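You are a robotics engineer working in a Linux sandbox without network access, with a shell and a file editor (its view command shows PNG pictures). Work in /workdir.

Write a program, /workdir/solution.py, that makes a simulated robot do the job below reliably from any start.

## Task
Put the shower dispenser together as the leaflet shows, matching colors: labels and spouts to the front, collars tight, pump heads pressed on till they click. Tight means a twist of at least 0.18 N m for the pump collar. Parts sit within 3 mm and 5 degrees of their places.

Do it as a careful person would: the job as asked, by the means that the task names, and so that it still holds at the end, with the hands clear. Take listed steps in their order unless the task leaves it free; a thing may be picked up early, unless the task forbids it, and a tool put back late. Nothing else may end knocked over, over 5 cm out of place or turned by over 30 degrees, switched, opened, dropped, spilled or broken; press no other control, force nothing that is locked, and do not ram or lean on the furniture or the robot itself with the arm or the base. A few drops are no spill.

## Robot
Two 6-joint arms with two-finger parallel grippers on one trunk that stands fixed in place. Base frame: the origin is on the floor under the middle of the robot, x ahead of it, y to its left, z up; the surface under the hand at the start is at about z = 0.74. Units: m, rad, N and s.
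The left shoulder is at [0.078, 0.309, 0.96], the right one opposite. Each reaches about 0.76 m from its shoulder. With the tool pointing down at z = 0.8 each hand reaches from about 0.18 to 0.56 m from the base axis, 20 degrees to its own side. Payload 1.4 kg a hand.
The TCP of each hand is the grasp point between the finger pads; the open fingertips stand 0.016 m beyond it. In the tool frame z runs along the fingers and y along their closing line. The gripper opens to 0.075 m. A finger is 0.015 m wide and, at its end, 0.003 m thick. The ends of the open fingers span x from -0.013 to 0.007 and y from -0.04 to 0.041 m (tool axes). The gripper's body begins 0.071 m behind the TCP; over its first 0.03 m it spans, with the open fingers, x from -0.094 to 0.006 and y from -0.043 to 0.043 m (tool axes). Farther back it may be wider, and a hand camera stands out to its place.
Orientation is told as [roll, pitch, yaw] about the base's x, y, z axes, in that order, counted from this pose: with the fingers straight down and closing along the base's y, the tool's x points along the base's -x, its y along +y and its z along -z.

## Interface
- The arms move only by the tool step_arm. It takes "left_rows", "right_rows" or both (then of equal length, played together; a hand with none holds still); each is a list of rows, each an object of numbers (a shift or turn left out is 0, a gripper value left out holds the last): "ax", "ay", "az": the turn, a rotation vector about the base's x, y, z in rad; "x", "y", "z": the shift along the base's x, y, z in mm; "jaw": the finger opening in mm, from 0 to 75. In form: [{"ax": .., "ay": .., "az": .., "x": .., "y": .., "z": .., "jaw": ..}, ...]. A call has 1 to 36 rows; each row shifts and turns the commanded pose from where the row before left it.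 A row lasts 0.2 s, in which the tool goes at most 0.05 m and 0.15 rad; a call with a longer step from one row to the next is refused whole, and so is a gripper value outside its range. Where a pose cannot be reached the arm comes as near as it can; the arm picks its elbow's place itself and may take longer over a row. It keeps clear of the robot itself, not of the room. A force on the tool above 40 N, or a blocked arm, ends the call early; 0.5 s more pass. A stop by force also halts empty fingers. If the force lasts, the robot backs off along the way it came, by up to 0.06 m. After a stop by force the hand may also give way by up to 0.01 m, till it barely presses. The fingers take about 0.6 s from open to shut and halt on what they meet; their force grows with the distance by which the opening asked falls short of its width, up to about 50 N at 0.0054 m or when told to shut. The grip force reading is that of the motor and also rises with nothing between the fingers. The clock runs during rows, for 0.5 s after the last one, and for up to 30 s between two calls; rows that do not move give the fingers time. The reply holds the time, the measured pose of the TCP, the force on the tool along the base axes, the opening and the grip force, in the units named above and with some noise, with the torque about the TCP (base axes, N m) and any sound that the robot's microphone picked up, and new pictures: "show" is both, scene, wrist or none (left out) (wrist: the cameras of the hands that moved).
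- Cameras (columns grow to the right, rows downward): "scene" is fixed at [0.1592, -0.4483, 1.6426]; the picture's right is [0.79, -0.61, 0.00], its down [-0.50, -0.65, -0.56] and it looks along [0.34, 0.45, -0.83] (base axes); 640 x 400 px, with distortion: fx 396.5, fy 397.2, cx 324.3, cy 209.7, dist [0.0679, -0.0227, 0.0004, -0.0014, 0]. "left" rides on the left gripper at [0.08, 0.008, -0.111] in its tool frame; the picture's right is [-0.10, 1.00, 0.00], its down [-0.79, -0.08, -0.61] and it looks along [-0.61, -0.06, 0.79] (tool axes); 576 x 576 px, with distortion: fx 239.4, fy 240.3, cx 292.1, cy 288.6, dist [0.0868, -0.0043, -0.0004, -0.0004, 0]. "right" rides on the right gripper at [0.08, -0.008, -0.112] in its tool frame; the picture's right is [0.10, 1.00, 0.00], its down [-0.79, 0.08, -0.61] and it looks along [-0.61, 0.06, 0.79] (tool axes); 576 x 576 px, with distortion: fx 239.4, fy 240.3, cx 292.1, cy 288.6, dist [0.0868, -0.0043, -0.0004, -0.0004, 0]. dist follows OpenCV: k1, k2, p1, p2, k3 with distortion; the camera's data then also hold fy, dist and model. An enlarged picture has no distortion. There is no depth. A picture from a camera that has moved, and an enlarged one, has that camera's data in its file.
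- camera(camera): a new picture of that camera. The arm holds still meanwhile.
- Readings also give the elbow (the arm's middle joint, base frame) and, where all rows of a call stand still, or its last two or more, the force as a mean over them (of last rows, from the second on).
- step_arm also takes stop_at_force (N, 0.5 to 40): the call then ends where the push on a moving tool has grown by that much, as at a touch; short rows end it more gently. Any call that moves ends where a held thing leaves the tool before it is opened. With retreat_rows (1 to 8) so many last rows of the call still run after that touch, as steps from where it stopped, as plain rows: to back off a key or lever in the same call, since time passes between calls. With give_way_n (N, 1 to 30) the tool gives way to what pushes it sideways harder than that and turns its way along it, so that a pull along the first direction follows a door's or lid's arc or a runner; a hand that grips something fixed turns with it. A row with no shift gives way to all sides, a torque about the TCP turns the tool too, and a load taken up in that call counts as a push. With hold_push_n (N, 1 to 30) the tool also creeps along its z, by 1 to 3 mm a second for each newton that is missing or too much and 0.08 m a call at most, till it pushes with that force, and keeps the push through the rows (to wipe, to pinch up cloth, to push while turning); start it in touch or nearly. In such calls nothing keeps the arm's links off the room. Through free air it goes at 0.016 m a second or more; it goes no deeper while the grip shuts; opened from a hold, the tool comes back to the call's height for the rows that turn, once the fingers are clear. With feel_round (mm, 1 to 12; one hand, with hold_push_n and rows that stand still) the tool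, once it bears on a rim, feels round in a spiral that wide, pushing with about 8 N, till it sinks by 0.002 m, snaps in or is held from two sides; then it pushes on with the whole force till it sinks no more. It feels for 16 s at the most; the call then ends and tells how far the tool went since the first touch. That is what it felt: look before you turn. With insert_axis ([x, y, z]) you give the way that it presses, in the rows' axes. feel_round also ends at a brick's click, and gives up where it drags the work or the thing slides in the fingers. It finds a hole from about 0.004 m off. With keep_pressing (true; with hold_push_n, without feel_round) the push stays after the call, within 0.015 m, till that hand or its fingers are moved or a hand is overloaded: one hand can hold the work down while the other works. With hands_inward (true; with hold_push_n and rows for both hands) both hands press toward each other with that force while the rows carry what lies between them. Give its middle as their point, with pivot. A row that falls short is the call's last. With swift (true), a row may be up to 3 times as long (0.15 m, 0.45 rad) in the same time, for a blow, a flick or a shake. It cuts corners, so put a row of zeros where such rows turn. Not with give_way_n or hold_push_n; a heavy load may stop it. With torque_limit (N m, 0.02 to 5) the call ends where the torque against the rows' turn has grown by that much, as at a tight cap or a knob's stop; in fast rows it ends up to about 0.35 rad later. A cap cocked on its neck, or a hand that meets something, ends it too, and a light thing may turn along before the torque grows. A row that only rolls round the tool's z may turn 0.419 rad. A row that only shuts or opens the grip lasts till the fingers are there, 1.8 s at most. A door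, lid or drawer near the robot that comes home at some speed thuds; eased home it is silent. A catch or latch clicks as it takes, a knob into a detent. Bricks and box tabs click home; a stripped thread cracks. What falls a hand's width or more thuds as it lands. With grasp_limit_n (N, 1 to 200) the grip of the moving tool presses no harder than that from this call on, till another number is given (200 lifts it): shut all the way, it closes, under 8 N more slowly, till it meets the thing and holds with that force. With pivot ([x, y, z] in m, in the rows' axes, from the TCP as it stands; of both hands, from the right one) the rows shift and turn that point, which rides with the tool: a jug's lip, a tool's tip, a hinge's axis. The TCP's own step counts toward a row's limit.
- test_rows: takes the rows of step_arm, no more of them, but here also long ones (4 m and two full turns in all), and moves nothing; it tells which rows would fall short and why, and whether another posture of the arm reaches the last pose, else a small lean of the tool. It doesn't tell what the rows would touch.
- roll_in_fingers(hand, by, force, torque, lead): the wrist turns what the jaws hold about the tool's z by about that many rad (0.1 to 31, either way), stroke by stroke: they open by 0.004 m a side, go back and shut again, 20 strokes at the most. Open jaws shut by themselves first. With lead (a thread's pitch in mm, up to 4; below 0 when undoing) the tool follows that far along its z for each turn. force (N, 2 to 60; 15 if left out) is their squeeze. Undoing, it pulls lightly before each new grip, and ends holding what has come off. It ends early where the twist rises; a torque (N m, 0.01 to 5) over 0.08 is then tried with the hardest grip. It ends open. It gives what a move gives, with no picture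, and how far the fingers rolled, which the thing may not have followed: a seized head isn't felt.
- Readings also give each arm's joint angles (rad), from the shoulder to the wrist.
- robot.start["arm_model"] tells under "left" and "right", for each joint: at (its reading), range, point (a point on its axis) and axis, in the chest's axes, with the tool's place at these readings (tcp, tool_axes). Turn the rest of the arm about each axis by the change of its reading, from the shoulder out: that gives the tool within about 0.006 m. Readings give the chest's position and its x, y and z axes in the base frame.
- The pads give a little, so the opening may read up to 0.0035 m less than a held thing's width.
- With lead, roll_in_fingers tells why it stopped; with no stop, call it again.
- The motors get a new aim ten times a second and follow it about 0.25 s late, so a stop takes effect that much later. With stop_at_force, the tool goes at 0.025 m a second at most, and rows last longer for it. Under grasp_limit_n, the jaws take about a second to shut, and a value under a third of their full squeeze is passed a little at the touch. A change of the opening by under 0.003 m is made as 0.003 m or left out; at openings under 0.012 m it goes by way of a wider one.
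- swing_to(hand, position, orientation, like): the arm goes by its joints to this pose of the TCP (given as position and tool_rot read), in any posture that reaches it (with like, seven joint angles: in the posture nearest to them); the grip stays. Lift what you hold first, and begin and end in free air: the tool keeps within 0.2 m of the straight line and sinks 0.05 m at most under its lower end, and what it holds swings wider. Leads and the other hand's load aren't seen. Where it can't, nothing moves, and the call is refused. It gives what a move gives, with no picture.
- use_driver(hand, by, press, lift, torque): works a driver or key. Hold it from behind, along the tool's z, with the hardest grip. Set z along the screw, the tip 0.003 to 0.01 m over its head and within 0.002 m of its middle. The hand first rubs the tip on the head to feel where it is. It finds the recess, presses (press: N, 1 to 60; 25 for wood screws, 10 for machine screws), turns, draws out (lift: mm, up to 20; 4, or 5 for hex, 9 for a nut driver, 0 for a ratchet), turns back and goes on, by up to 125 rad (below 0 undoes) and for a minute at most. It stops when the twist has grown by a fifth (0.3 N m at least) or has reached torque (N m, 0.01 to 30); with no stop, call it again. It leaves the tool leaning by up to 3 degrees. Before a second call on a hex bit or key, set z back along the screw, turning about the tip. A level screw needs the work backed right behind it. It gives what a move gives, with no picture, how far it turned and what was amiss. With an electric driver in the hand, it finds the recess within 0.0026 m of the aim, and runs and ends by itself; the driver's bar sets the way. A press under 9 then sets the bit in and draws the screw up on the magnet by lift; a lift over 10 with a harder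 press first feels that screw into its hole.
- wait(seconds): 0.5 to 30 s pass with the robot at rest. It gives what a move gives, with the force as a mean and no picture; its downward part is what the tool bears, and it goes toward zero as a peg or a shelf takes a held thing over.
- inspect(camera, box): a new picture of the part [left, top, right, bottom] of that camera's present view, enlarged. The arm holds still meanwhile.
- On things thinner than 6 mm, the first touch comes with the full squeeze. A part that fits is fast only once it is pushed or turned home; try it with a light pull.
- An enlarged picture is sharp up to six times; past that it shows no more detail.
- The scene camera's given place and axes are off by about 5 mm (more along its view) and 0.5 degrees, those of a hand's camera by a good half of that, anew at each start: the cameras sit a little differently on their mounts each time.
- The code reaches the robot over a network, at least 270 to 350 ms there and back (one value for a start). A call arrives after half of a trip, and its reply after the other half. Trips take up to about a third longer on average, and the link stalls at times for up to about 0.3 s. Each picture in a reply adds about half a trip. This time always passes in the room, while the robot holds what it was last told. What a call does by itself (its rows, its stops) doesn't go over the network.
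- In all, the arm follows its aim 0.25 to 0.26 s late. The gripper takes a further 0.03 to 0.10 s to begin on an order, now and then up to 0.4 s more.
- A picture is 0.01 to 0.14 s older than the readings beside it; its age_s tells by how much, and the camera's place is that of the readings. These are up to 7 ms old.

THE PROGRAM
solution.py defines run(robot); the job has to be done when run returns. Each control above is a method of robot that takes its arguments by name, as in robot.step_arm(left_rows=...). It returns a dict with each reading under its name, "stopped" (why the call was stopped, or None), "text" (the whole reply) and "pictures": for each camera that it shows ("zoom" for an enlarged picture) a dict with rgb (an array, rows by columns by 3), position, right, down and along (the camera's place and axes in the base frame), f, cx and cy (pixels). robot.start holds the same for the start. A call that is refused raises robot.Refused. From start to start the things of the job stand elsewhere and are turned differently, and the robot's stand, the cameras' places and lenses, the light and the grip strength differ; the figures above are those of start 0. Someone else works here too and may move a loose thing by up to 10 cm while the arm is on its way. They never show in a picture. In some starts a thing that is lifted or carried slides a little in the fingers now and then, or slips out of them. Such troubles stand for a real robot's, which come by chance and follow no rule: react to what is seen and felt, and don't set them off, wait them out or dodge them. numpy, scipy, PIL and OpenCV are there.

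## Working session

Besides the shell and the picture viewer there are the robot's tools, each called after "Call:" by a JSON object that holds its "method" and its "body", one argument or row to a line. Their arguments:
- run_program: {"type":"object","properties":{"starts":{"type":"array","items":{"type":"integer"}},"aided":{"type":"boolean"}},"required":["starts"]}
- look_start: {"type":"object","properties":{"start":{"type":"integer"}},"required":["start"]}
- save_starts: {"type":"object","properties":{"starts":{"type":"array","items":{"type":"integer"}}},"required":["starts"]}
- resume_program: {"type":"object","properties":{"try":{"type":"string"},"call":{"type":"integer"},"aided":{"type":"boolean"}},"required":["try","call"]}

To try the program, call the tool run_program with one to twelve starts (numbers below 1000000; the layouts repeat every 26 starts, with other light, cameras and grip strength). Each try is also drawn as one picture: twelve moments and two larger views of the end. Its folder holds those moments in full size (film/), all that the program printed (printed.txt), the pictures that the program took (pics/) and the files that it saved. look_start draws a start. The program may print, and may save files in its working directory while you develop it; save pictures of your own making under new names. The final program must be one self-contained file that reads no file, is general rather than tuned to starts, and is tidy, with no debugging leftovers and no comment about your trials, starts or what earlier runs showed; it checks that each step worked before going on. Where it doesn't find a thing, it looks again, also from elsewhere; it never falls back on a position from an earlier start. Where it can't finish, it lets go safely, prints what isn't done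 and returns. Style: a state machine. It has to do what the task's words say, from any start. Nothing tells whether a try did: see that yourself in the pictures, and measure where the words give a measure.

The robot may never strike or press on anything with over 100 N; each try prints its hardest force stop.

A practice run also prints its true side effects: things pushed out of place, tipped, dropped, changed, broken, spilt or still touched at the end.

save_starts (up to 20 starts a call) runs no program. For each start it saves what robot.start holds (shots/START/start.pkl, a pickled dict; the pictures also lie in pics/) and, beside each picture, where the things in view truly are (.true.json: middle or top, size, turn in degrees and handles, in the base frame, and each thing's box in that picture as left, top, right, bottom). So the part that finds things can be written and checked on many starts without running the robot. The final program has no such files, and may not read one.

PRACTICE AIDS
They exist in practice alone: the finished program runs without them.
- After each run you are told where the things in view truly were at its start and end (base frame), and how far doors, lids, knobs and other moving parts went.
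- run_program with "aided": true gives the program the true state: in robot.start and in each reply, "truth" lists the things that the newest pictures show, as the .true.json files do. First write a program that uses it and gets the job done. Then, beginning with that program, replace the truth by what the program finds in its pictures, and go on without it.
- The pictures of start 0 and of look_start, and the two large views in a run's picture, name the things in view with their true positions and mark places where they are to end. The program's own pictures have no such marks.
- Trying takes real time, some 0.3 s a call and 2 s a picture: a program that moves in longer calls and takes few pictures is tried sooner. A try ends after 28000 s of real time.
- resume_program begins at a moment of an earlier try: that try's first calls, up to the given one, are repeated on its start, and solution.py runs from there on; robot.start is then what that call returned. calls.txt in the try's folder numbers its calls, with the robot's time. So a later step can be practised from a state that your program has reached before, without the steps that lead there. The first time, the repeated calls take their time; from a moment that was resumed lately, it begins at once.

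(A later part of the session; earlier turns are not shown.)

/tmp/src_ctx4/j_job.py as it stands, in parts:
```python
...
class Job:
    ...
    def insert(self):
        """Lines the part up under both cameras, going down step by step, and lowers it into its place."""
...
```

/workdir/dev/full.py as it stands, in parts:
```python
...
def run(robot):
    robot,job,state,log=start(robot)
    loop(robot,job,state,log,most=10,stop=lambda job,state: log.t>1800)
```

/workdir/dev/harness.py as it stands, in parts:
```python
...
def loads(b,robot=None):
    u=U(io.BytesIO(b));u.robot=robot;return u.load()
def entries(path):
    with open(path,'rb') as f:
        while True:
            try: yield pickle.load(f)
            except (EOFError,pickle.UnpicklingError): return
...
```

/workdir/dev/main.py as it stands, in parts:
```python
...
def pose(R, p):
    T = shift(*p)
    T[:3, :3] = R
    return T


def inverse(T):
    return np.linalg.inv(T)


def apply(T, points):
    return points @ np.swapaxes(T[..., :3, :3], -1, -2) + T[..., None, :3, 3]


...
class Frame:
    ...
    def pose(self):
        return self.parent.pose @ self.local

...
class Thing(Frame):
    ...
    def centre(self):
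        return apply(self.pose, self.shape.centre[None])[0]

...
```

```bash
cd /workdir && timeout 500 python3 dev/mock.py 0 3 2>&1 | tail -8; sed -i 's/most=10,stop=lambda job,state: log.t>1800/most=8,stop=lambda job,state: log.t>1650/' dev/full.py; cp dev/full.py solution.py; cat solution.py
```

```text
The dispenser is together.
0 [ 0.55 -0.02] placed 14  t=1199 cpu=49 pics=249 trR36 hoR41* boL37* boL54* boL15* boR30 boR14* boL90* boR37 boL44* boL37 yoR48 puR53 puR48 puR48 coR46 coR41 coR35 orR42 heL0* heL41 heR42 {('left', 'yoke'): (-2, 457), ('right', 'yoke'): (-3, 532), ('right', 'pump 3'): (-11, 532), ('right', 'collar 3'): (-7, 532), ('right', 'orange bottle'): (-4, 532)} ['align: the label of the teal bottle is on another side'] [9, 11, 8]
The dispenser is together.
1 [ 0.5  -0.02] placed 14  t=1043 cpu=37 pics=222 trR18 hoR30* boL37* boL45 boL45* boR22 boL67 yoR42 puR47 puR42 puR42 coR41 coR35 coR29 orL49 heR42 heL0* heL30 {('right', 'pump 3'): (-9, 452), ('right', 'collar 3'): (-2, 451), ('right', 'pump 2'): (-2, 463)}  [8, 9, 7]
The dispenser is together.
2 [0.45 0.13] placed 14  t=937 cpu=26 pics=202 trL2 boL22 boL15 boL15 yoL24 puL54 puL60 puR48 coL18 coL34 coL40 orL30 heL0* heL18 heL24 {('left', 'pump 2'): (-2, 422)}  [6, 6, 7]
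import sys;sys.path.insert(0,'/workdir/dev')
from harness import *
def run(robot):
    robot,job,state,log=start(robot)
    loop(robot,job,state,log,most=8,stop=lambda job,state: log.t>1650)
```

Call:
{"method": "run_program", "body": {
  "starts": [17,18,19,20,42,86],
  "aided": true
}}

```text
start 17: the program ran to its end; ended at 1067 s after 620 calls; force stops 0; side effects: none; picture: runs/022_start17/film.png
truly, at the start (base frame, m): square shampoo bottle middle [0.401, 0.185, 0.812], turned -105.0 degrees; dip tube pump middle [0.508, -0.28, 0.831], turned -90.0 degrees; square conditioner bottle middle [0.555, 0.26, 0.812], turned -166.0 degrees; dip tube pump middle [0.508, -0.33, 0.831], turned -90.0 degrees; square body wash bottle middle [0.479, 0.205, 0.812], turned 176.0 degrees; dip tube pump middle [0.508, -0.38, 0.831], turned -90.0 degrees; bamboo neck yoke middle [0.303, -0.325, 0.763], turned -90.0 degrees; long drip trough middle [0.283, -0.07, 0.755], turned -90.0 degrees; pump collar middle [0.403, -0.26, 0.757], turned -90.0 degrees; teal pump head middle [0.285, 0.256, 0.759], turned 166.0 degrees; pump collar middle [0.403, -0.325, 0.757], turned -90.0 degrees; purple pump head middle [0.273, 0.11, 0.759], turned -80.0 degrees; pump collar middle [0.403, -0.39, 0.757], turned -90.0 degrees; orange pump head middle [0.281, 0.175, 0.759], turned -90.0 degrees; dispenser board middle [0.398, -0.07, 0.803], turned -90.0 degrees; bamboo dispenser holder middle [0.443, -0.07, 0.766], turned -90.0 degrees
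truly, at the end (base frame, m): square shampoo bottle middle [0.469, -0.002, 0.82], turned -91.0 degrees; dip tube pump middle [0.47, -0.001, 0.849], turned -52.0 degrees; square conditioner bottle middle [0.469, -0.069, 0.82], turned -92.0 degrees; dip tube pump middle [0.469, -0.07, 0.849], turned -56.0 degrees; square body wash bottle middle [0.469, -0.137, 0.82], turned -91.0 degrees; dip tube pump middle [0.469, -0.137, 0.849], turned -51.0 degrees; bamboo neck yoke middle [0.469, -0.068, 0.864], turned 90.0 degrees; long drip trough middle [0.411, -0.068, 0.763], turned -90.0 degrees; pump collar middle [0.469, -0.002, 0.881], turned -63.0 degrees; teal pump head middle [0.453, -0.001, 0.92], turned -91.0 degrees; pump collar middle [0.469, -0.069, 0.881], turned -149.0 degrees; purple pump head middle [0.452, -0.07, 0.92], turned -90.0 degrees; pump collar middle [0.469, -0.137, 0.881], turned 0.0 degrees; orange pump head middle [0.452, -0.136, 0.92], turned -92.0 degrees; dispenser board middle [0.398, -0.07, 0.803], turned -90.0 degrees
289 approach the collar 2 was not where it had been seen
The dispenser is together.

start 18: the program ran to its end; ended at 974 s after 603 calls; force stops 0; side effects: none; picture: runs/022_start18/film.png
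truly, at the start (base frame, m): square shampoo bottle middle [0.456, 0.281, 0.812], turned -3.0 degrees; dip tube pump middle [0.558, -0.18, 0.831], turned -90.0 degrees; square conditioner bottle middle [0.572, 0.296, 0.812], turned -62.0 degrees; dip tube pump middle [0.558, -0.23, 0.831], turned -90.0 degrees; square body wash bottle middle [0.559, 0.189, 0.812], turned 75.0 degrees; dip tube pump middle [0.558, -0.28, 0.831], turned -90.0 degrees; bamboo neck yoke middle [0.353, -0.225, 0.763], turned -90.0 degrees; long drip trough middle [0.333, 0.03, 0.755], turned -90.0 degrees; pump collar middle [0.453, -0.16, 0.757], turned -90.0 degrees; teal pump head middle [0.332, 0.346, 0.759], turned -75.0 degrees; pump collar middle [0.453, -0.225, 0.757], turned -90.0 degrees; purple pump head middle [0.332, 0.201, 0.759], turned -110.0 degrees; pump collar middle [0.453, -0.29, 0.757], turned -90.0 degrees; orange pump head middle [0.345, 0.274, 0.759], turned 130.0 degrees; dispenser board middle [0.448, 0.03, 0.803], turned -90.0 degrees; bamboo dispenser holder middle [0.493, 0.03, 0.766], turned -90.0 degrees
truly, at the end (base frame, m): square shampoo bottle middle [0.52, 0.098, 0.82], turned -90.0 degrees; dip tube pump middle [0.519, 0.098, 0.849], turned -72.0 degrees; square conditioner bottle middle [0.519, 0.03, 0.82], turned -91.0 degrees; dip tube pump middle [0.519, 0.03, 0.849], turned -71.0 degrees; square body wash bottle middle [0.518, -0.038, 0.82], turned -91.0 degrees; dip tube pump middle [0.518, -0.038, 0.849], turned -70.0 degrees; bamboo neck yoke middle [0.519, 0.031, 0.864], turned -89.0 degrees; long drip trough middle [0.461, 0.03, 0.763], turned -90.0 degrees; pump collar middle [0.52, 0.098, 0.881], turned -89.0 degrees; teal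 pump head middle [0.503, 0.099, 0.92], turned -91.0 degrees; pump collar middle [0.519, 0.03, 0.881], turned -81.0 degrees; purple pump head middle [0.502, 0.031, 0.92], turned -92.0 degrees; pump collar middle [0.518, -0.038, 0.881], turned -82.0 degrees; orange pump head middle [0.501, -0.038, 0.92], turned -92.0 degrees
The dispenser is together.

start 19: the program ran to its end; ended at 1079 s after 616 calls; force stops 0; side effects: none; picture: runs/022_start19/film.png
truly, at the start (base frame, m): square shampoo bottle middle [0.529, 0.199, 0.812], turned 138.0 degrees; dip tube pump middle [0.508, -0.28, 0.831], turned -90.0 degrees; square conditioner bottle middle [0.411, 0.258, 0.812], turned 170.0 degrees; dip tube pump middle [0.508, -0.33, 0.831], turned -90.0 degrees; square body wash bottle middle [0.354, 0.09, 0.812], turned -44.0 degrees; dip tube pump middle [0.508, -0.38, 0.831], turned -90.0 degrees; bamboo neck yoke middle [0.303, -0.325, 0.763], turned -90.0 degrees; long drip trough middle [0.283, -0.07, 0.755], turned -90.0 degrees; pump collar middle [0.391, -0.257, 0.757], turned -69.0 degrees; teal pump head middle [0.302, 0.243, 0.759], turned 6.0 degrees; pump collar middle [0.403, -0.325, 0.757], turned -90.0 degrees; purple pump head middle [0.274, 0.115, 0.759], turned -47.0 degrees; pump collar middle [0.403, -0.39, 0.757], turned -90.0 degrees; orange pump head middle [0.281, 0.175, 0.759], turned -90.0 degrees; dispenser board middle [0.398, -0.07, 0.803], turned -90.0 degrees; bamboo dispenser holder middle [0.443, -0.07, 0.766], turned -90.0 degrees
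truly, at the end (base frame, m): square shampoo bottle middle [0.47, -0.002, 0.82], turned -91.0 degrees; dip tube pump middle [0.469, -0.002, 0.849], turned -51.0 degrees; square conditioner bottle middle [0.47, -0.07, 0.82], turned -91.0 degrees; dip tube pump middle [0.469, -0.07, 0.849], turned -60.0 degrees; square body wash bottle middle [0.469, -0.139, 0.82], turned -90.0 degrees; dip tube pump middle [0.469, -0.138, 0.849], turned -50.0 degrees; bamboo neck yoke middle [0.471, -0.069, 0.864], turned 89.0 degrees; long drip trough middle [0.411, -0.069, 0.763], turned -90.0 degrees; pump collar middle [0.47, -0.002, 0.881], turned -64.0 degrees; teal pump head middle [0.453, -0.002, 0.92], turned -91.0 degrees; pump collar middle [0.47, -0.07, 0.881], turned -78.0 degrees; purple pump head middle [0.452, -0.07, 0.92], turned -91.0 degrees; pump collar middle [0.469, -0.139, 0.881], turned -3.0 degrees; orange pump head middle [0.452, -0.138, 0.92], turned -92.0 degrees; dispenser board middle [0.398, -0.07, 0.803], turned -90.0 degrees
122 align the label of the teal bottle is on another side
The dispenser is together.

start 20: the program ran to its end; ended at 1103 s after 689 calls; force stops 0; side effects: none; picture: runs/022_start20/film.png
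truly, at the start (base frame, m): square shampoo bottle middle [0.459, 0.214, 0.812], turned 11.0 degrees; dip tube pump middle [0.608, -0.18, 0.831], turned -90.0 degrees; square conditioner bottle middle [0.544, 0.338, 0.812], turned -95.0 degrees; dip tube pump middle [0.608, -0.23, 0.831], turned -90.0 degrees; square body wash bottle middle [0.599, 0.254, 0.812], turned 112.0 degrees; dip tube pump middle [0.608, -0.28, 0.831], turned -90.0 degrees; bamboo neck yoke middle [0.403, -0.225, 0.763], turned -90.0 degrees; long drip trough middle [0.365, 0.007, 0.755], turned 61.0 degrees; pump collar middle [0.497, -0.146, 0.757], turned 72.0 degrees; teal pump head middle [0.382, 0.346, 0.759], turned -75.0 degrees; pump collar middle [0.503, -0.225, 0.757], turned -90.0 degrees; purple pump head middle [0.382, 0.201, 0.759], turned -110.0 degrees; pump collar middle [0.503, -0.29, 0.757], turned -90.0 degrees; orange pump head middle [0.378, 0.277, 0.759], turned 174.0 degrees
truly, at the end (base frame, m): square shampoo bottle middle [0.538, 0.098, 0.82], turned -91.0 degrees; dip tube pump middle [0.538, 0.098, 0.849], turned -73.0 degrees; square conditioner bottle middle [0.538, 0.03, 0.82], turned -90.0 degrees; dip tube pump middle [0.538, 0.029, 0.849], turned -76.0 degrees; square body wash bottle middle [0.539, -0.039, 0.82], turned -90.0 degrees; dip tube pump middle [0.539, -0.039, 0.849], turned -72.0 degrees; bamboo neck yoke middle [0.539, 0.029, 0.864], turned -90.0 degrees; long drip trough middle [0.479, 0.03, 0.763], turned 91.0 degrees; pump collar middle [0.538, 0.098, 0.881], turned 79.0 degrees; teal pump head middle [0.521, 0.098, 0.92], turned -92.0 degrees; pump collar middle [0.538, 0.03, 0.881], turned -92.0 degrees; purple pump head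 middle [0.521, 0.03, 0.92], turned -92.0 degrees; pump collar middle [0.539, -0.039, 0.881], turned -80.0 degrees; orange pump head middle [0.522, -0.039, 0.92], turned -90.0 degrees
77 align the label of the orange bottle is on another side
195 carry the left arm was stopped: left hand out of reach, approached as far as the arm can
197 carry the left arm was stopped: left hand out of reach, approached as far as the arm can
The dispenser is together.

start 42: the program ran to its end; ended at 995 s after 589 calls; force stops 0; side effects: none; picture: runs/022_start42/film.png
truly, at the start (base frame, m): square shampoo bottle middle [0.419, 0.29, 0.812], turned 173.0 degrees; dip tube pump middle [0.558, -0.08, 0.831], turned -90.0 degrees; square conditioner bottle middle [0.421, 0.421, 0.812], turned 51.0 degrees; dip tube pump middle [0.558, -0.13, 0.831], turned -90.0 degrees; square body wash bottle middle [0.529, 0.432, 0.812], turned -176.0 degrees; dip tube pump middle [0.558, -0.18, 0.831], turned -90.0 degrees; bamboo neck yoke middle [0.353, -0.125, 0.763], turned -90.0 degrees; long drip trough middle [0.293, 0.077, 0.755], turned -89.0 degrees; pump collar middle [0.449, -0.041, 0.757], turned 94.0 degrees; teal pump head middle [0.326, 0.438, 0.759], turned -126.0 degrees; pump collar middle [0.446, -0.109, 0.757], turned -2.0 degrees; purple pump head middle [0.332, 0.301, 0.759], turned -110.0 degrees; pump collar middle [0.453, -0.19, 0.757], turned -90.0 degrees; orange pump head middle [0.331, 0.375, 0.759], turned -90.0 degrees; blue guest towel middle [0.648, -0.502, 0.762], its own corners [[0.724, -0.6, 0.743], [0.629, -0.537, 0.743], [0.516, -0.539, 0.774], [0.706, -0.355, 0.747]], 30% lying open
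truly, at the end (base frame, m): square shampoo bottle middle [0.518, 0.197, 0.82], turned -91.0 degrees; dip tube pump middle [0.519, 0.197, 0.849], turned -64.0 degrees; square conditioner bottle middle [0.518, 0.13, 0.82], turned -92.0 degrees; dip tube pump middle [0.517, 0.13, 0.849], turned -56.0 degrees; square body wash bottle middle [0.517, 0.062, 0.82], turned -91.0 degrees; dip tube pump middle [0.518, 0.061, 0.849], turned -70.0 degrees; bamboo neck yoke middle [0.516, 0.129, 0.864], turned -90.0 degrees; long drip trough middle [0.46, 0.129, 0.763], turned -91.0 degrees; pump collar middle [0.518, 0.197, 0.881], turned 71.0 degrees; teal pump head middle [0.502, 0.197, 0.92], turned -89.0 degrees; pump collar middle [0.518, 0.13, 0.881], turned 2.0 degrees; purple pump head middle [0.501, 0.13, 0.92], turned -92.0 degrees; pump collar middle [0.517, 0.062, 0.881], turned -88.0 degrees; orange pump head middle [0.501, 0.062, 0.92], turned -93.0 degrees; dispenser board middle [0.447, 0.13, 0.803], turned -90.0 degrees; bamboo dispenser holder middle [0.492, 0.13, 0.766], turned -91.0 degrees
127 align the label of the teal bottle is on another side
310 approach the left arm was stopped: left hand out of reach, approached as far as the arm can
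The dispenser is together.

start 86: the program ran to its end; ended at 226 s after 143 calls; force stops 0; side effects: none; picture: runs/022_start86/film.png
truly, at the start (base frame, m): square shampoo bottle middle [0.412, 0.231, 0.812], turned -113.0 degrees; dip tube pump middle [0.558, -0.23, 0.831], turned -90.0 degrees; square conditioner bottle middle [0.657, 0.367, 0.779], turned 133.0 degrees; dip tube pump middle [0.558, -0.28, 0.831], turned -90.0 degrees; square body wash bottle middle [0.571, 0.172, 0.812], turned -139.0 degrees; dip tube pump middle [0.558, -0.33, 0.831], turned -90.0 degrees; bamboo neck yoke middle [0.353, -0.275, 0.763], turned -90.0 degrees; long drip trough middle [0.333, -0.02, 0.755], turned -90.0 degrees; pump collar middle [0.462, -0.22, 0.757], turned -87.0 degrees; teal pump head middle [0.332, 0.296, 0.759], turned -75.0 degrees; pump collar middle [0.453, -0.275, 0.757], turned -90.0 degrees; purple pump head middle [0.346, 0.166, 0.759], turned -88.0 degrees; pump collar middle [0.466, -0.341, 0.757], turned -157.0 degrees; orange pump head middle [0.331, 0.225, 0.759], turned -90.0 degrees; dispenser board middle [0.448, -0.02, 0.803], turned -90.0 degrees; bamboo dispenser holder middle [0.493, -0.02, 0.766], turned -90.0 degrees
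truly, at the end (base frame, m): square shampoo bottle middle [0.519, 0.048, 0.82], turned -90.0 degrees; dip tube pump middle [0.558, -0.23, 0.831], turned -90.0 degrees; square conditioner bottle middle [0.651, 0.365, 0.766], turned 91.0 degrees; dip tube pump middle [0.558, -0.28, 0.831], turned -90.0 degrees; square body wash bottle middle [0.519, -0.088, 0.82], turned -90.0 degrees; dip tube pump middle [0.558, -0.33, 0.831], turned -90.0 degrees; bamboo neck yoke middle [0.353, -0.275, 0.763], turned -90.0 degrees; long drip trough middle [0.46, -0.019, 0.763], turned -90.0 degrees; pump collar middle [0.462, -0.22, 0.757], turned -87.0 degrees; teal pump head middle [0.332, 0.296, 0.759], turned -75.0 degrees; pump collar middle [0.453, -0.275, 0.757], turned -90.0 degrees; purple pump head middle [0.346, 0.165, 0.759], turned -88.0 degrees; pump collar middle [0.466, -0.341, 0.757], turned -157.0 degrees; orange pump head middle [0.331, 0.225, 0.759], turned -90.0 degrees; bamboo drain grid middle [0.75, 0.428, 0.759], turned -2.0 degrees; lavender guest soap middle [0.717, 0.33, 0.759], turned -86.0 degrees
126 grasp the purple bottle is not between the fingers
130 approach the purple bottle was not where it had been seen
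137 grasp the fingers closed to 16 mm on the purple bottle
143 approach the purple bottle was not where it had been seen
143 choose no grip reaches the purple bottle
143 choose no grip reaches the purple bottle
143 choose no grip reaches the purple bottle
143 choose no grip reaches the purple bottle
143 choose no grip reaches the purple bottle
```

```bash
cd /workdir; awk '$1>=116' runs/022_start86/log.txt | cut -c1-150; grep "purple bottle" runs/022_start86/log.txt | head -12; python3 ov.py 022_start86 124 126 129 130 134 141 s=.75 p=1
```

```text
116 170   nudge [ 0.   -0.66  0.    0.    0.    0.  ] err [ 0.09 -0.03  0.06  0.05 -0.04 -0.  ] lead [-0.29 -1.46  0.14 -0.44  0.39 -0.28]
116 170   miss 1.1 h 32.9 [-0.27  1.09]
116 170 == enter teal bottle left lean 30 head -9  cpu 23
117 172   nudge [ 0.    1.4   0.   -0.77  0.    0.34] err [ 0.   -0.28  0.3  -0.02  0.14 -0.24] lead [-0.15  0.97 -0.22 -0.66  0.07  0.87]
117 172   miss 1.9 h 22.3 [-0.34  1.82]
117 172 == lower teal bottle left lean 29 head -8  cpu 23
118 174   miss 1.1 h 0.3 [1.   0.32]
118 174 == release teal bottle left lean 30 head -9  cpu 23
120 176 == verify teal bottle left lean 29 head -9  cpu 23
122 176    see 121 holder 0.74/260 d=2.1 0.3deg
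122 176    see 121 teal bottle 0.53/468 d=0.7 0.8deg
122 176    see 122 holder 0.66/225 d=0.2 0.0deg
122 176    see 122 teal bottle 0.64/319 d=0.9 0.7deg
122 176 DONE teal bottle [ 0.4 -0.5 -0.8] [-0.3 -0.1  0.4] ([0.519, 0.048, 0.82], -90.0, 0)
122 176 == choose teal bottle left lean 29 head -9  cpu 23
122 176 == approach purple bottle left lean 29 head -9 STAGE cpu 28
124 176    see 124 purple bottle 0.48/262 d=1.7 0.9deg
124 176    doubt
124 176    see 124 purple bottle 0.50/261 d=1.3 1.4deg
124 176 == grasp purple bottle left lean 61 head 41 STAGE cpu 28
126 176    see 126 purple bottle 0.12/311 d=1.0 0.1deg
126 176    doubt
126 176    see 126 purple bottle 0.11/300 d=6.5 2.9deg
126 176 TROUBLE the purple bottle is not between the fingers
126 176 == recover purple bottle left lean 63 head 44 STAGE cpu 28
127 191 == choose purple bottle left lean 62 head 43 STAGE cpu 28
127 191 == approach purple bottle left lean 62 head 43 STAGE cpu 32
129 191    see 129 purple bottle 0.17/500 d=2.9 0.2deg
129 191    doubt
129 191    see 129 purple bottle 0.22/483 d=8.8 1.1deg
130 191    search purple bottle True [0.65 0.4  0.78]
130 191 TROUBLE the purple bottle was not where it had been seen
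130 191 == recover purple bottle left lean 63 head 43 STAGE cpu 34
130 191 == choose purple bottle left lean 63 head 43 STAGE cpu 34
130 191 == approach purple bottle left lean 63 head 43 STAGE cpu 37
132 191    see 132 purple bottle 0.70/419 d=3.8 0.5deg
132 191 == grasp purple bottle left lean 55 head 64 STAGE cpu 37
134 191    see 134 purple bottle 0.16/438 d=1.6 0.2deg
134 191    doubt
134 191    see 134 purple bottle 0.34/445 d=8.2 9.9deg
136 214   nudge [0.   0.   0.   0.   0.   0.55] err [-0.   -0.08  0.22 -0.29  0.1  -0.  ] lead [ 0.04  0.39 -0.16  0.45 -0.    0.69]
136 214   settle 2 calls [ 0.51 -0.4  -2.91]
137 215 TROUBLE the fingers closed to 16 mm on the purple bottle
137 215 == recover purple bottle left lean 55 head 66 STAGE cpu 37
140 220 == choose purple bottle left lean 54 head 67 STAGE cpu 37
140 220 == approach purple bottle left lean 54 head 67 STAGE cpu 40
142 220    see 142 purple bottle 0.07/432 d=3.5 0.4deg
142 220    doubt
142 220    see 142 purple bottle 0.06/398 d=12.0 1.7deg
143 220    search purple bottle True [0.7  0.35 0.75]
143 220 TROUBLE the purple bottle was not where it had been seen
143 220 == recover purple bottle left lean 55 head 64 STAGE cpu 42
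143 220 == choose purple bottle left lean 55 head 64 STAGE cpu 42
143 220 TROUBLE no grip reaches the purple bottle
143 220 == recover purple bottle  cpu 42
143 220 == choose purple bottle  cpu 42
143 220 TROUBLE no grip reaches the purple bottle
143 220 == recover purple bottle  cpu 42
143 220 == choose purple bottle  cpu 42
143 220 TROUBLE no grip reaches the purple bottle
143 220 == recover purple bottle  cpu 42
143 220 == choose purple bottle  cpu 42
143 220 TROUBLE no grip reaches the purple bottle
143 220 == recover purple bottle  cpu 42
143 220 == choose purple bottle  cpu 42
143 220 TROUBLE no grip reaches the purple bottle
8 0    search purple bottle False 
10 0    search purple bottle True [0.67 0.38 0.78]
12 0    see 12 purple bottle 0.68/194 d=1.0 0.4deg
14 0    see 14 purple bottle 0.66/136 d=1.9 0.2deg
122 176 == approach purple bottle left lean 29 head -9 STAGE cpu 28
124 176    see 124 purple bottle 0.48/262 d=1.7 0.9deg
124 176    see 124 purple bottle 0.50/261 d=1.3 1.4deg
124 176 == grasp purple bottle left lean 61 head 41 STAGE cpu 28
126 176    see 126 purple bottle 0.12/311 d=1.0 0.1deg
126 176    see 126 purple bottle 0.11/300 d=6.5 2.9deg
126 176 TROUBLE the purple bottle is not between the fingers
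126 176 == recover purple bottle left lean 63 head 44 STAGE cpu 28
```

View /workdir/v/a.png

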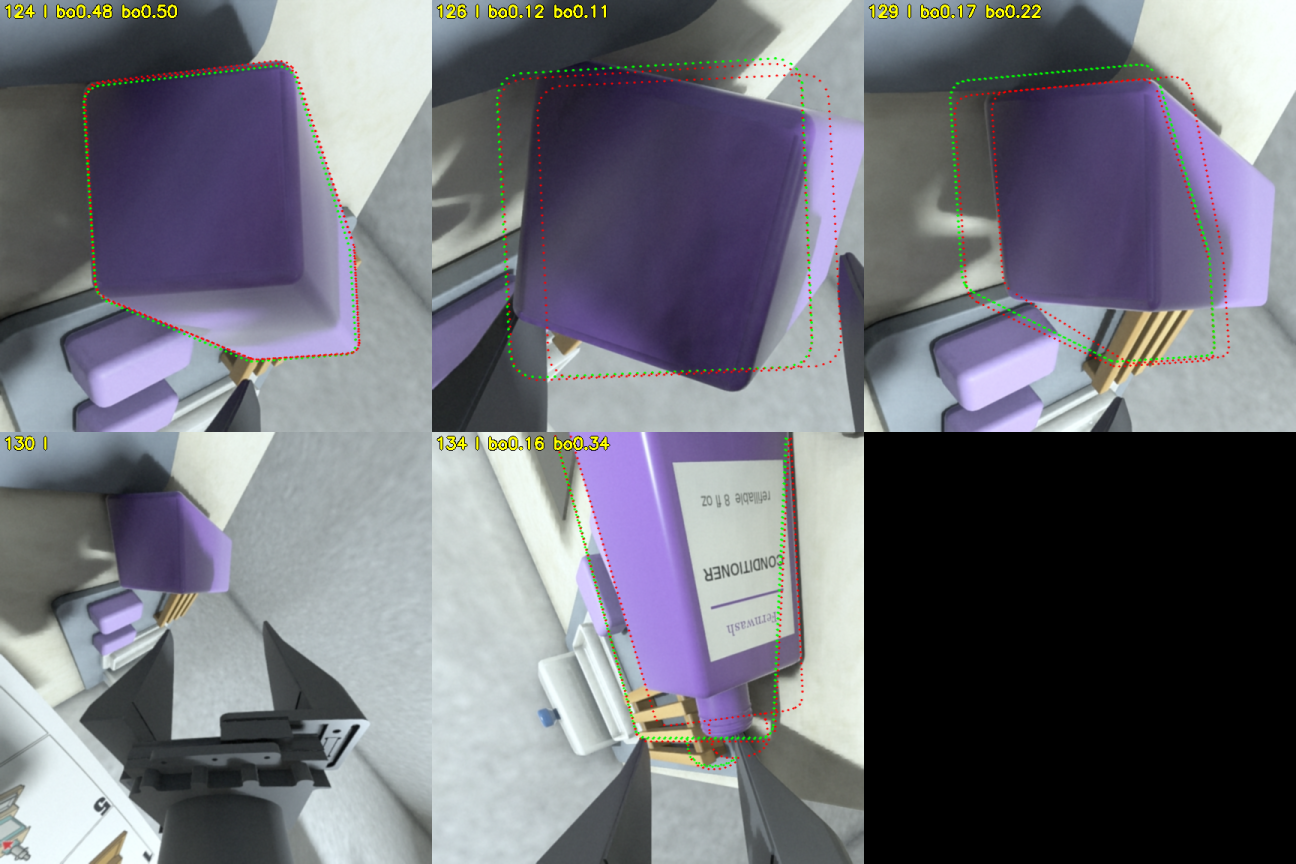

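```bash
cd /workdir && cat > t9.py <<'EOF'
import sys;sys.path.insert(0,'/workdir/dev')
from resrch import *
run='022_start86'
for n,name,kw,r,_ in entries(f'runs/{run}/rec.pkl'):
    if n==0 or n>=122:
        t=[t for t in r.get('truth',[]) if 'conditioner' in t['name']]
        print(n,name,r.get('left_position'),r.get('left_gripper_width'),r.get('left_contact_force'),[{k:v for k,v in x.items() if k not in('name','box','boxes')} for x in t])
for e in entries(f'runs/{run}/ck.pkl'):
    if e[0] in(122,124,126,132,137,143) and e[1] in('approach','grasp','recover'):
        job=loads(e[2]);t=job.step.thing;m=job.move
        if not m: continue
        print(e[0],e[1],'centre',t.centre.round(3),'axes',t.pose[:3,:3].T.round(2).tolist(),'width',m.width,'pad in thing',(apply(m.grip,np.array([[0,0,PAD]]))[0]*1e3).round(),'tool z in thing',m.grip[:3,2].round(2),'worth %.2f'%m.worth,'tool',(t.pose@m.grip)[:3].round(2).tolist())
        print('   tool in thing now',((inverse(t.pose)@m.arm.pose)[:3,3]*1e3).round())
EOF
python3 t9.py
```

```text
0 start [0.2856, 0.4312, 0.9913] 0.075 [-0.5, -0.8, 1.4] [{'centre': [0.657, 0.367, 0.779], 'size': [0.052, 0.052, 0.129], 'yaw': 133.0, 'tilt': 87, 'foot_top_z': [0.74, 0.819]}]
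122 inspect None None None [{'centre': [0.657, 0.368, 0.779], 'size': [0.052, 0.052, 0.129], 'yaw': 133.0, 'tilt': 87, 'foot_top_z': [0.74, 0.819]}]
123 step_arm [0.6357, 0.3476, 0.8376] 0.075 [0.0, -0.2, 1.0] [{'centre': [0.657, 0.368, 0.779], 'size': [0.052, 0.052, 0.129], 'yaw': 133.0, 'tilt': 87, 'foot_top_z': [0.74, 0.819]}]
124 inspect None None None [{'centre': [0.657, 0.368, 0.779], 'size': [0.052, 0.052, 0.129], 'yaw': 133.0, 'tilt': 87, 'foot_top_z': [0.74, 0.819]}]
125 step_arm [0.6409, 0.3462, 0.7884] 0.0699 [4.5, -1.3, 0.4] [{'centre': [0.644, 0.387, 0.776], 'size': [0.052, 0.052, 0.129], 'yaw': 154.0, 'tilt': 90, 'foot_top_z': [0.739, 0.813]}]
126 inspect None None None [{'centre': [0.644, 0.387, 0.776], 'size': [0.052, 0.052, 0.129], 'yaw': 154.0, 'tilt': 90, 'foot_top_z': [0.739, 0.813]}]
127 step_arm [0.6378, 0.3467, 0.8291] 0.0699 [-0.8, 0.3, -1.9] [{'centre': [0.642, 0.388, 0.776], 'size': [0.052, 0.052, 0.129], 'yaw': 154.0, 'tilt': 90, 'foot_top_z': [0.739, 0.814]}]
128 step_arm [0.6361, 0.3467, 0.8441] 0.075 [5.0, -0.4, -1.1] [{'centre': [0.642, 0.388, 0.776], 'size': [0.052, 0.052, 0.129], 'yaw': 154.0, 'tilt': 90, 'foot_top_z': [0.739, 0.814]}]
129 inspect None None None [{'centre': [0.642, 0.388, 0.776], 'size': [0.052, 0.052, 0.129], 'yaw': 154.0, 'tilt': 90, 'foot_top_z': [0.739, 0.814]}]
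130 camera None None None [{'centre': [0.642, 0.388, 0.776], 'size': [0.052, 0.052, 0.129], 'yaw': 154.0, 'tilt': 90, 'foot_top_z': [0.739, 0.814]}]
131 step_arm [0.6672, 0.4472, 0.8428] 0.048 [-2.4, -0.5, 2.4] [{'centre': [0.642, 0.388, 0.776], 'size': [0.052, 0.052, 0.129], 'yaw': 154.0, 'tilt': 90, 'foot_top_z': [0.739, 0.814]}]
132 inspect None None None [{'centre': [0.642, 0.388, 0.776], 'size': [0.052, 0.052, 0.129], 'yaw': 154.0, 'tilt': 90, 'foot_top_z': [0.739, 0.814]}]
133 step_arm [0.6696, 0.4468, 0.7921] 0.042 [1.3, 1.0, 0.4] [{'centre': [0.654, 0.375, 0.777], 'size': [0.052, 0.052, 0.129], 'yaw': 74.0, 'tilt': 110, 'foot_top_z': [0.731, 0.824]}]
134 inspect None None None [{'centre': [0.653, 0.374, 0.766], 'size': [0.052, 0.052, 0.129], 'yaw': 76.0, 'tilt': 90, 'foot_top_z': [0.74, 0.792]}]
135 step_arm [0.6652, 0.4441, 0.777] 0.042 [-5.3, -3.6, 2.4] [{'centre': [0.653, 0.372, 0.766], 'size': [0.052, 0.052, 0.129], 'yaw': 78.0, 'tilt': 90, 'foot_top_z': [0.74, 0.792]}]
136 step_arm [0.6657, 0.4439, 0.7771] 0.042 [-2.3, -0.5, 0.0] [{'centre': [0.653, 0.372, 0.766], 'size': [0.052, 0.052, 0.129], 'yaw': 78.0, 'tilt': 90, 'foot_top_z': [0.74, 0.792]}]
137 step_arm [0.6657, 0.4442, 0.7773] 0.016 [-1.4, -0.8, 0.5] [{'centre': [0.651, 0.365, 0.766], 'size': [0.052, 0.052, 0.129], 'yaw': 91.0, 'tilt': 90, 'foot_top_z': [0.74, 0.792]}]
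138 step_arm [0.6669, 0.4453, 0.7798] 0.016 [-5.4, -3.3, 1.7] [{'centre': [0.651, 0.365, 0.766], 'size': [0.052, 0.052, 0.129], 'yaw': 91.0, 'tilt': 90, 'foot_top_z': [0.74, 0.792]}]
139 step_arm [0.6665, 0.4452, 0.7801] 0.0341 [-0.3, -0.2, 0.4] [{'centre': [0.651, 0.365, 0.766], 'size': [0.052, 0.052, 0.129], 'yaw': 91.0, 'tilt': 90, 'foot_top_z': [0.74, 0.792]}]
140 step_arm [0.6644, 0.4449, 0.8414] 0.0341 [1.5, 1.1, -1.8] [{'centre': [0.651, 0.365, 0.766], 'size': [0.052, 0.052, 0.129], 'yaw': 91.0, 'tilt': 90, 'foot_top_z': [0.74, 0.792]}]
141 step_arm [0.6652, 0.4426, 0.8397] 0.048 [-2.8, -1.1, 0.1] [{'centre': [0.651, 0.365, 0.766], 'size': [0.052, 0.052, 0.129], 'yaw': 91.0, 'tilt': 90, 'foot_top_z': [0.74, 0.792]}]
142 inspect None None None [{'centre': [0.651, 0.365, 0.766], 'size': [0.052, 0.052, 0.129], 'yaw': 91.0, 'tilt': 90, 'foot_top_z': [0.74, 0.792]}]
143 camera None None None [{'centre': [0.651, 0.365, 0.766], 'size': [0.052, 0.052, 0.129], 'yaw': 91.0, 'tilt': 90, 'foot_top_z': [0.74, 0.792]}]
122 approach centre [0.66 0.38 0.78] axes [[-0.54, 0.61, 0.58], [0.36, -0.46, 0.81], [0.76, 0.65, 0.03]] width 0.052000000000000005 pad in thing [ 0.  0. 30.] tool z in thing [-0.   -0.61  0.79] worth 8.48 tool [[-0.75, -0.54, 0.39, 0.63], [-0.03, 0.61, 0.79, 0.35], [-0.66, 0.58, -0.47, 0.78]]
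   tool in thing now [ -47.  194. -247.]
124 grasp centre [0.66 0.38 0.78] axes [[-0.55, 0.6, 0.58], [0.36, -0.46, 0.81], [0.75, 0.66, 0.03]] width 0.052000000000000005 pad in thing [ 0.  0. 30.] tool z in thing [-0.   -0.61  0.79] worth 8.48 tool [[-0.75, -0.55, 0.38, 0.63], [-0.04, 0.6, 0.8, 0.35], [-0.67, 0.58, -0.47, 0.78]]
   tool in thing now [36. 56. 30.]
126 recover centre [0.66 0.38 0.78] axes [[-0.55, 0.6, 0.58], [0.36, -0.46, 0.81], [0.75, 0.66, 0.03]] width 0.052000000000000005 pad in thing [ 0.  0. 30.] tool z in thing [-0.   -0.61  0.79] worth 8.48 tool [[-0.75, -0.55, 0.38, 0.63], [-0.04, 0.6, 0.8, 0.35], [-0.67, 0.58, -0.47, 0.78]]
   tool in thing now [ 3. 17. 31.]
132 grasp centre [0.65 0.4  0.78] axes [[-0.64, 0.31, -0.7], [-0.63, 0.31, 0.71], [0.44, 0.9, -0.01]] width 0.024 pad in thing [  0.   0. 123.] tool z in thing [-0.17 -0.98  0.  ] worth 8.62 tool [[-0.44, -0.52, 0.73, 0.67], [-0.9, 0.25, -0.36, 0.45], [0.01, -0.82, -0.58, 0.78]]
   tool in thing now [-44.  50. 125.]
137 recover centre [0.65 0.4  0.78] axes [[-0.64, 0.31, -0.7], [-0.63, 0.31, 0.71], [0.44, 0.9, -0.01]] width 0.024 pad in thing [  0.   0. 123.] tool z in thing [-0.17 -0.98  0.  ] worth 8.62 tool [[-0.44, -0.52, 0.73, 0.67], [-0.9, 0.25, -0.36, 0.45], [0.01, -0.82, -0.58, 0.78]]
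   tool in thing now [  4.   5. 125.]
143 recover centre [0.7  0.35 0.75] axes [[0.74, 0.17, -0.65], [0.64, 0.14, 0.76], [0.22, -0.98, -0.01]] width 0.024 pad in thing [  0.   0. 123.] tool z in thing [-0.17 -0.98  0.  ] worth 8.07 tool [[-0.22, 0.61, -0.76, 0.71], [0.98, 0.14, -0.17, 0.29], [0.01, -0.78, -0.63, 0.76]]
   tool in thing now [-65.  63. -44.]
```

```bash
cd /workdir && python3 ov.py 022_start86 10 12 14 132 142 143 s=.75 p=1
```

```text
(no output)
```

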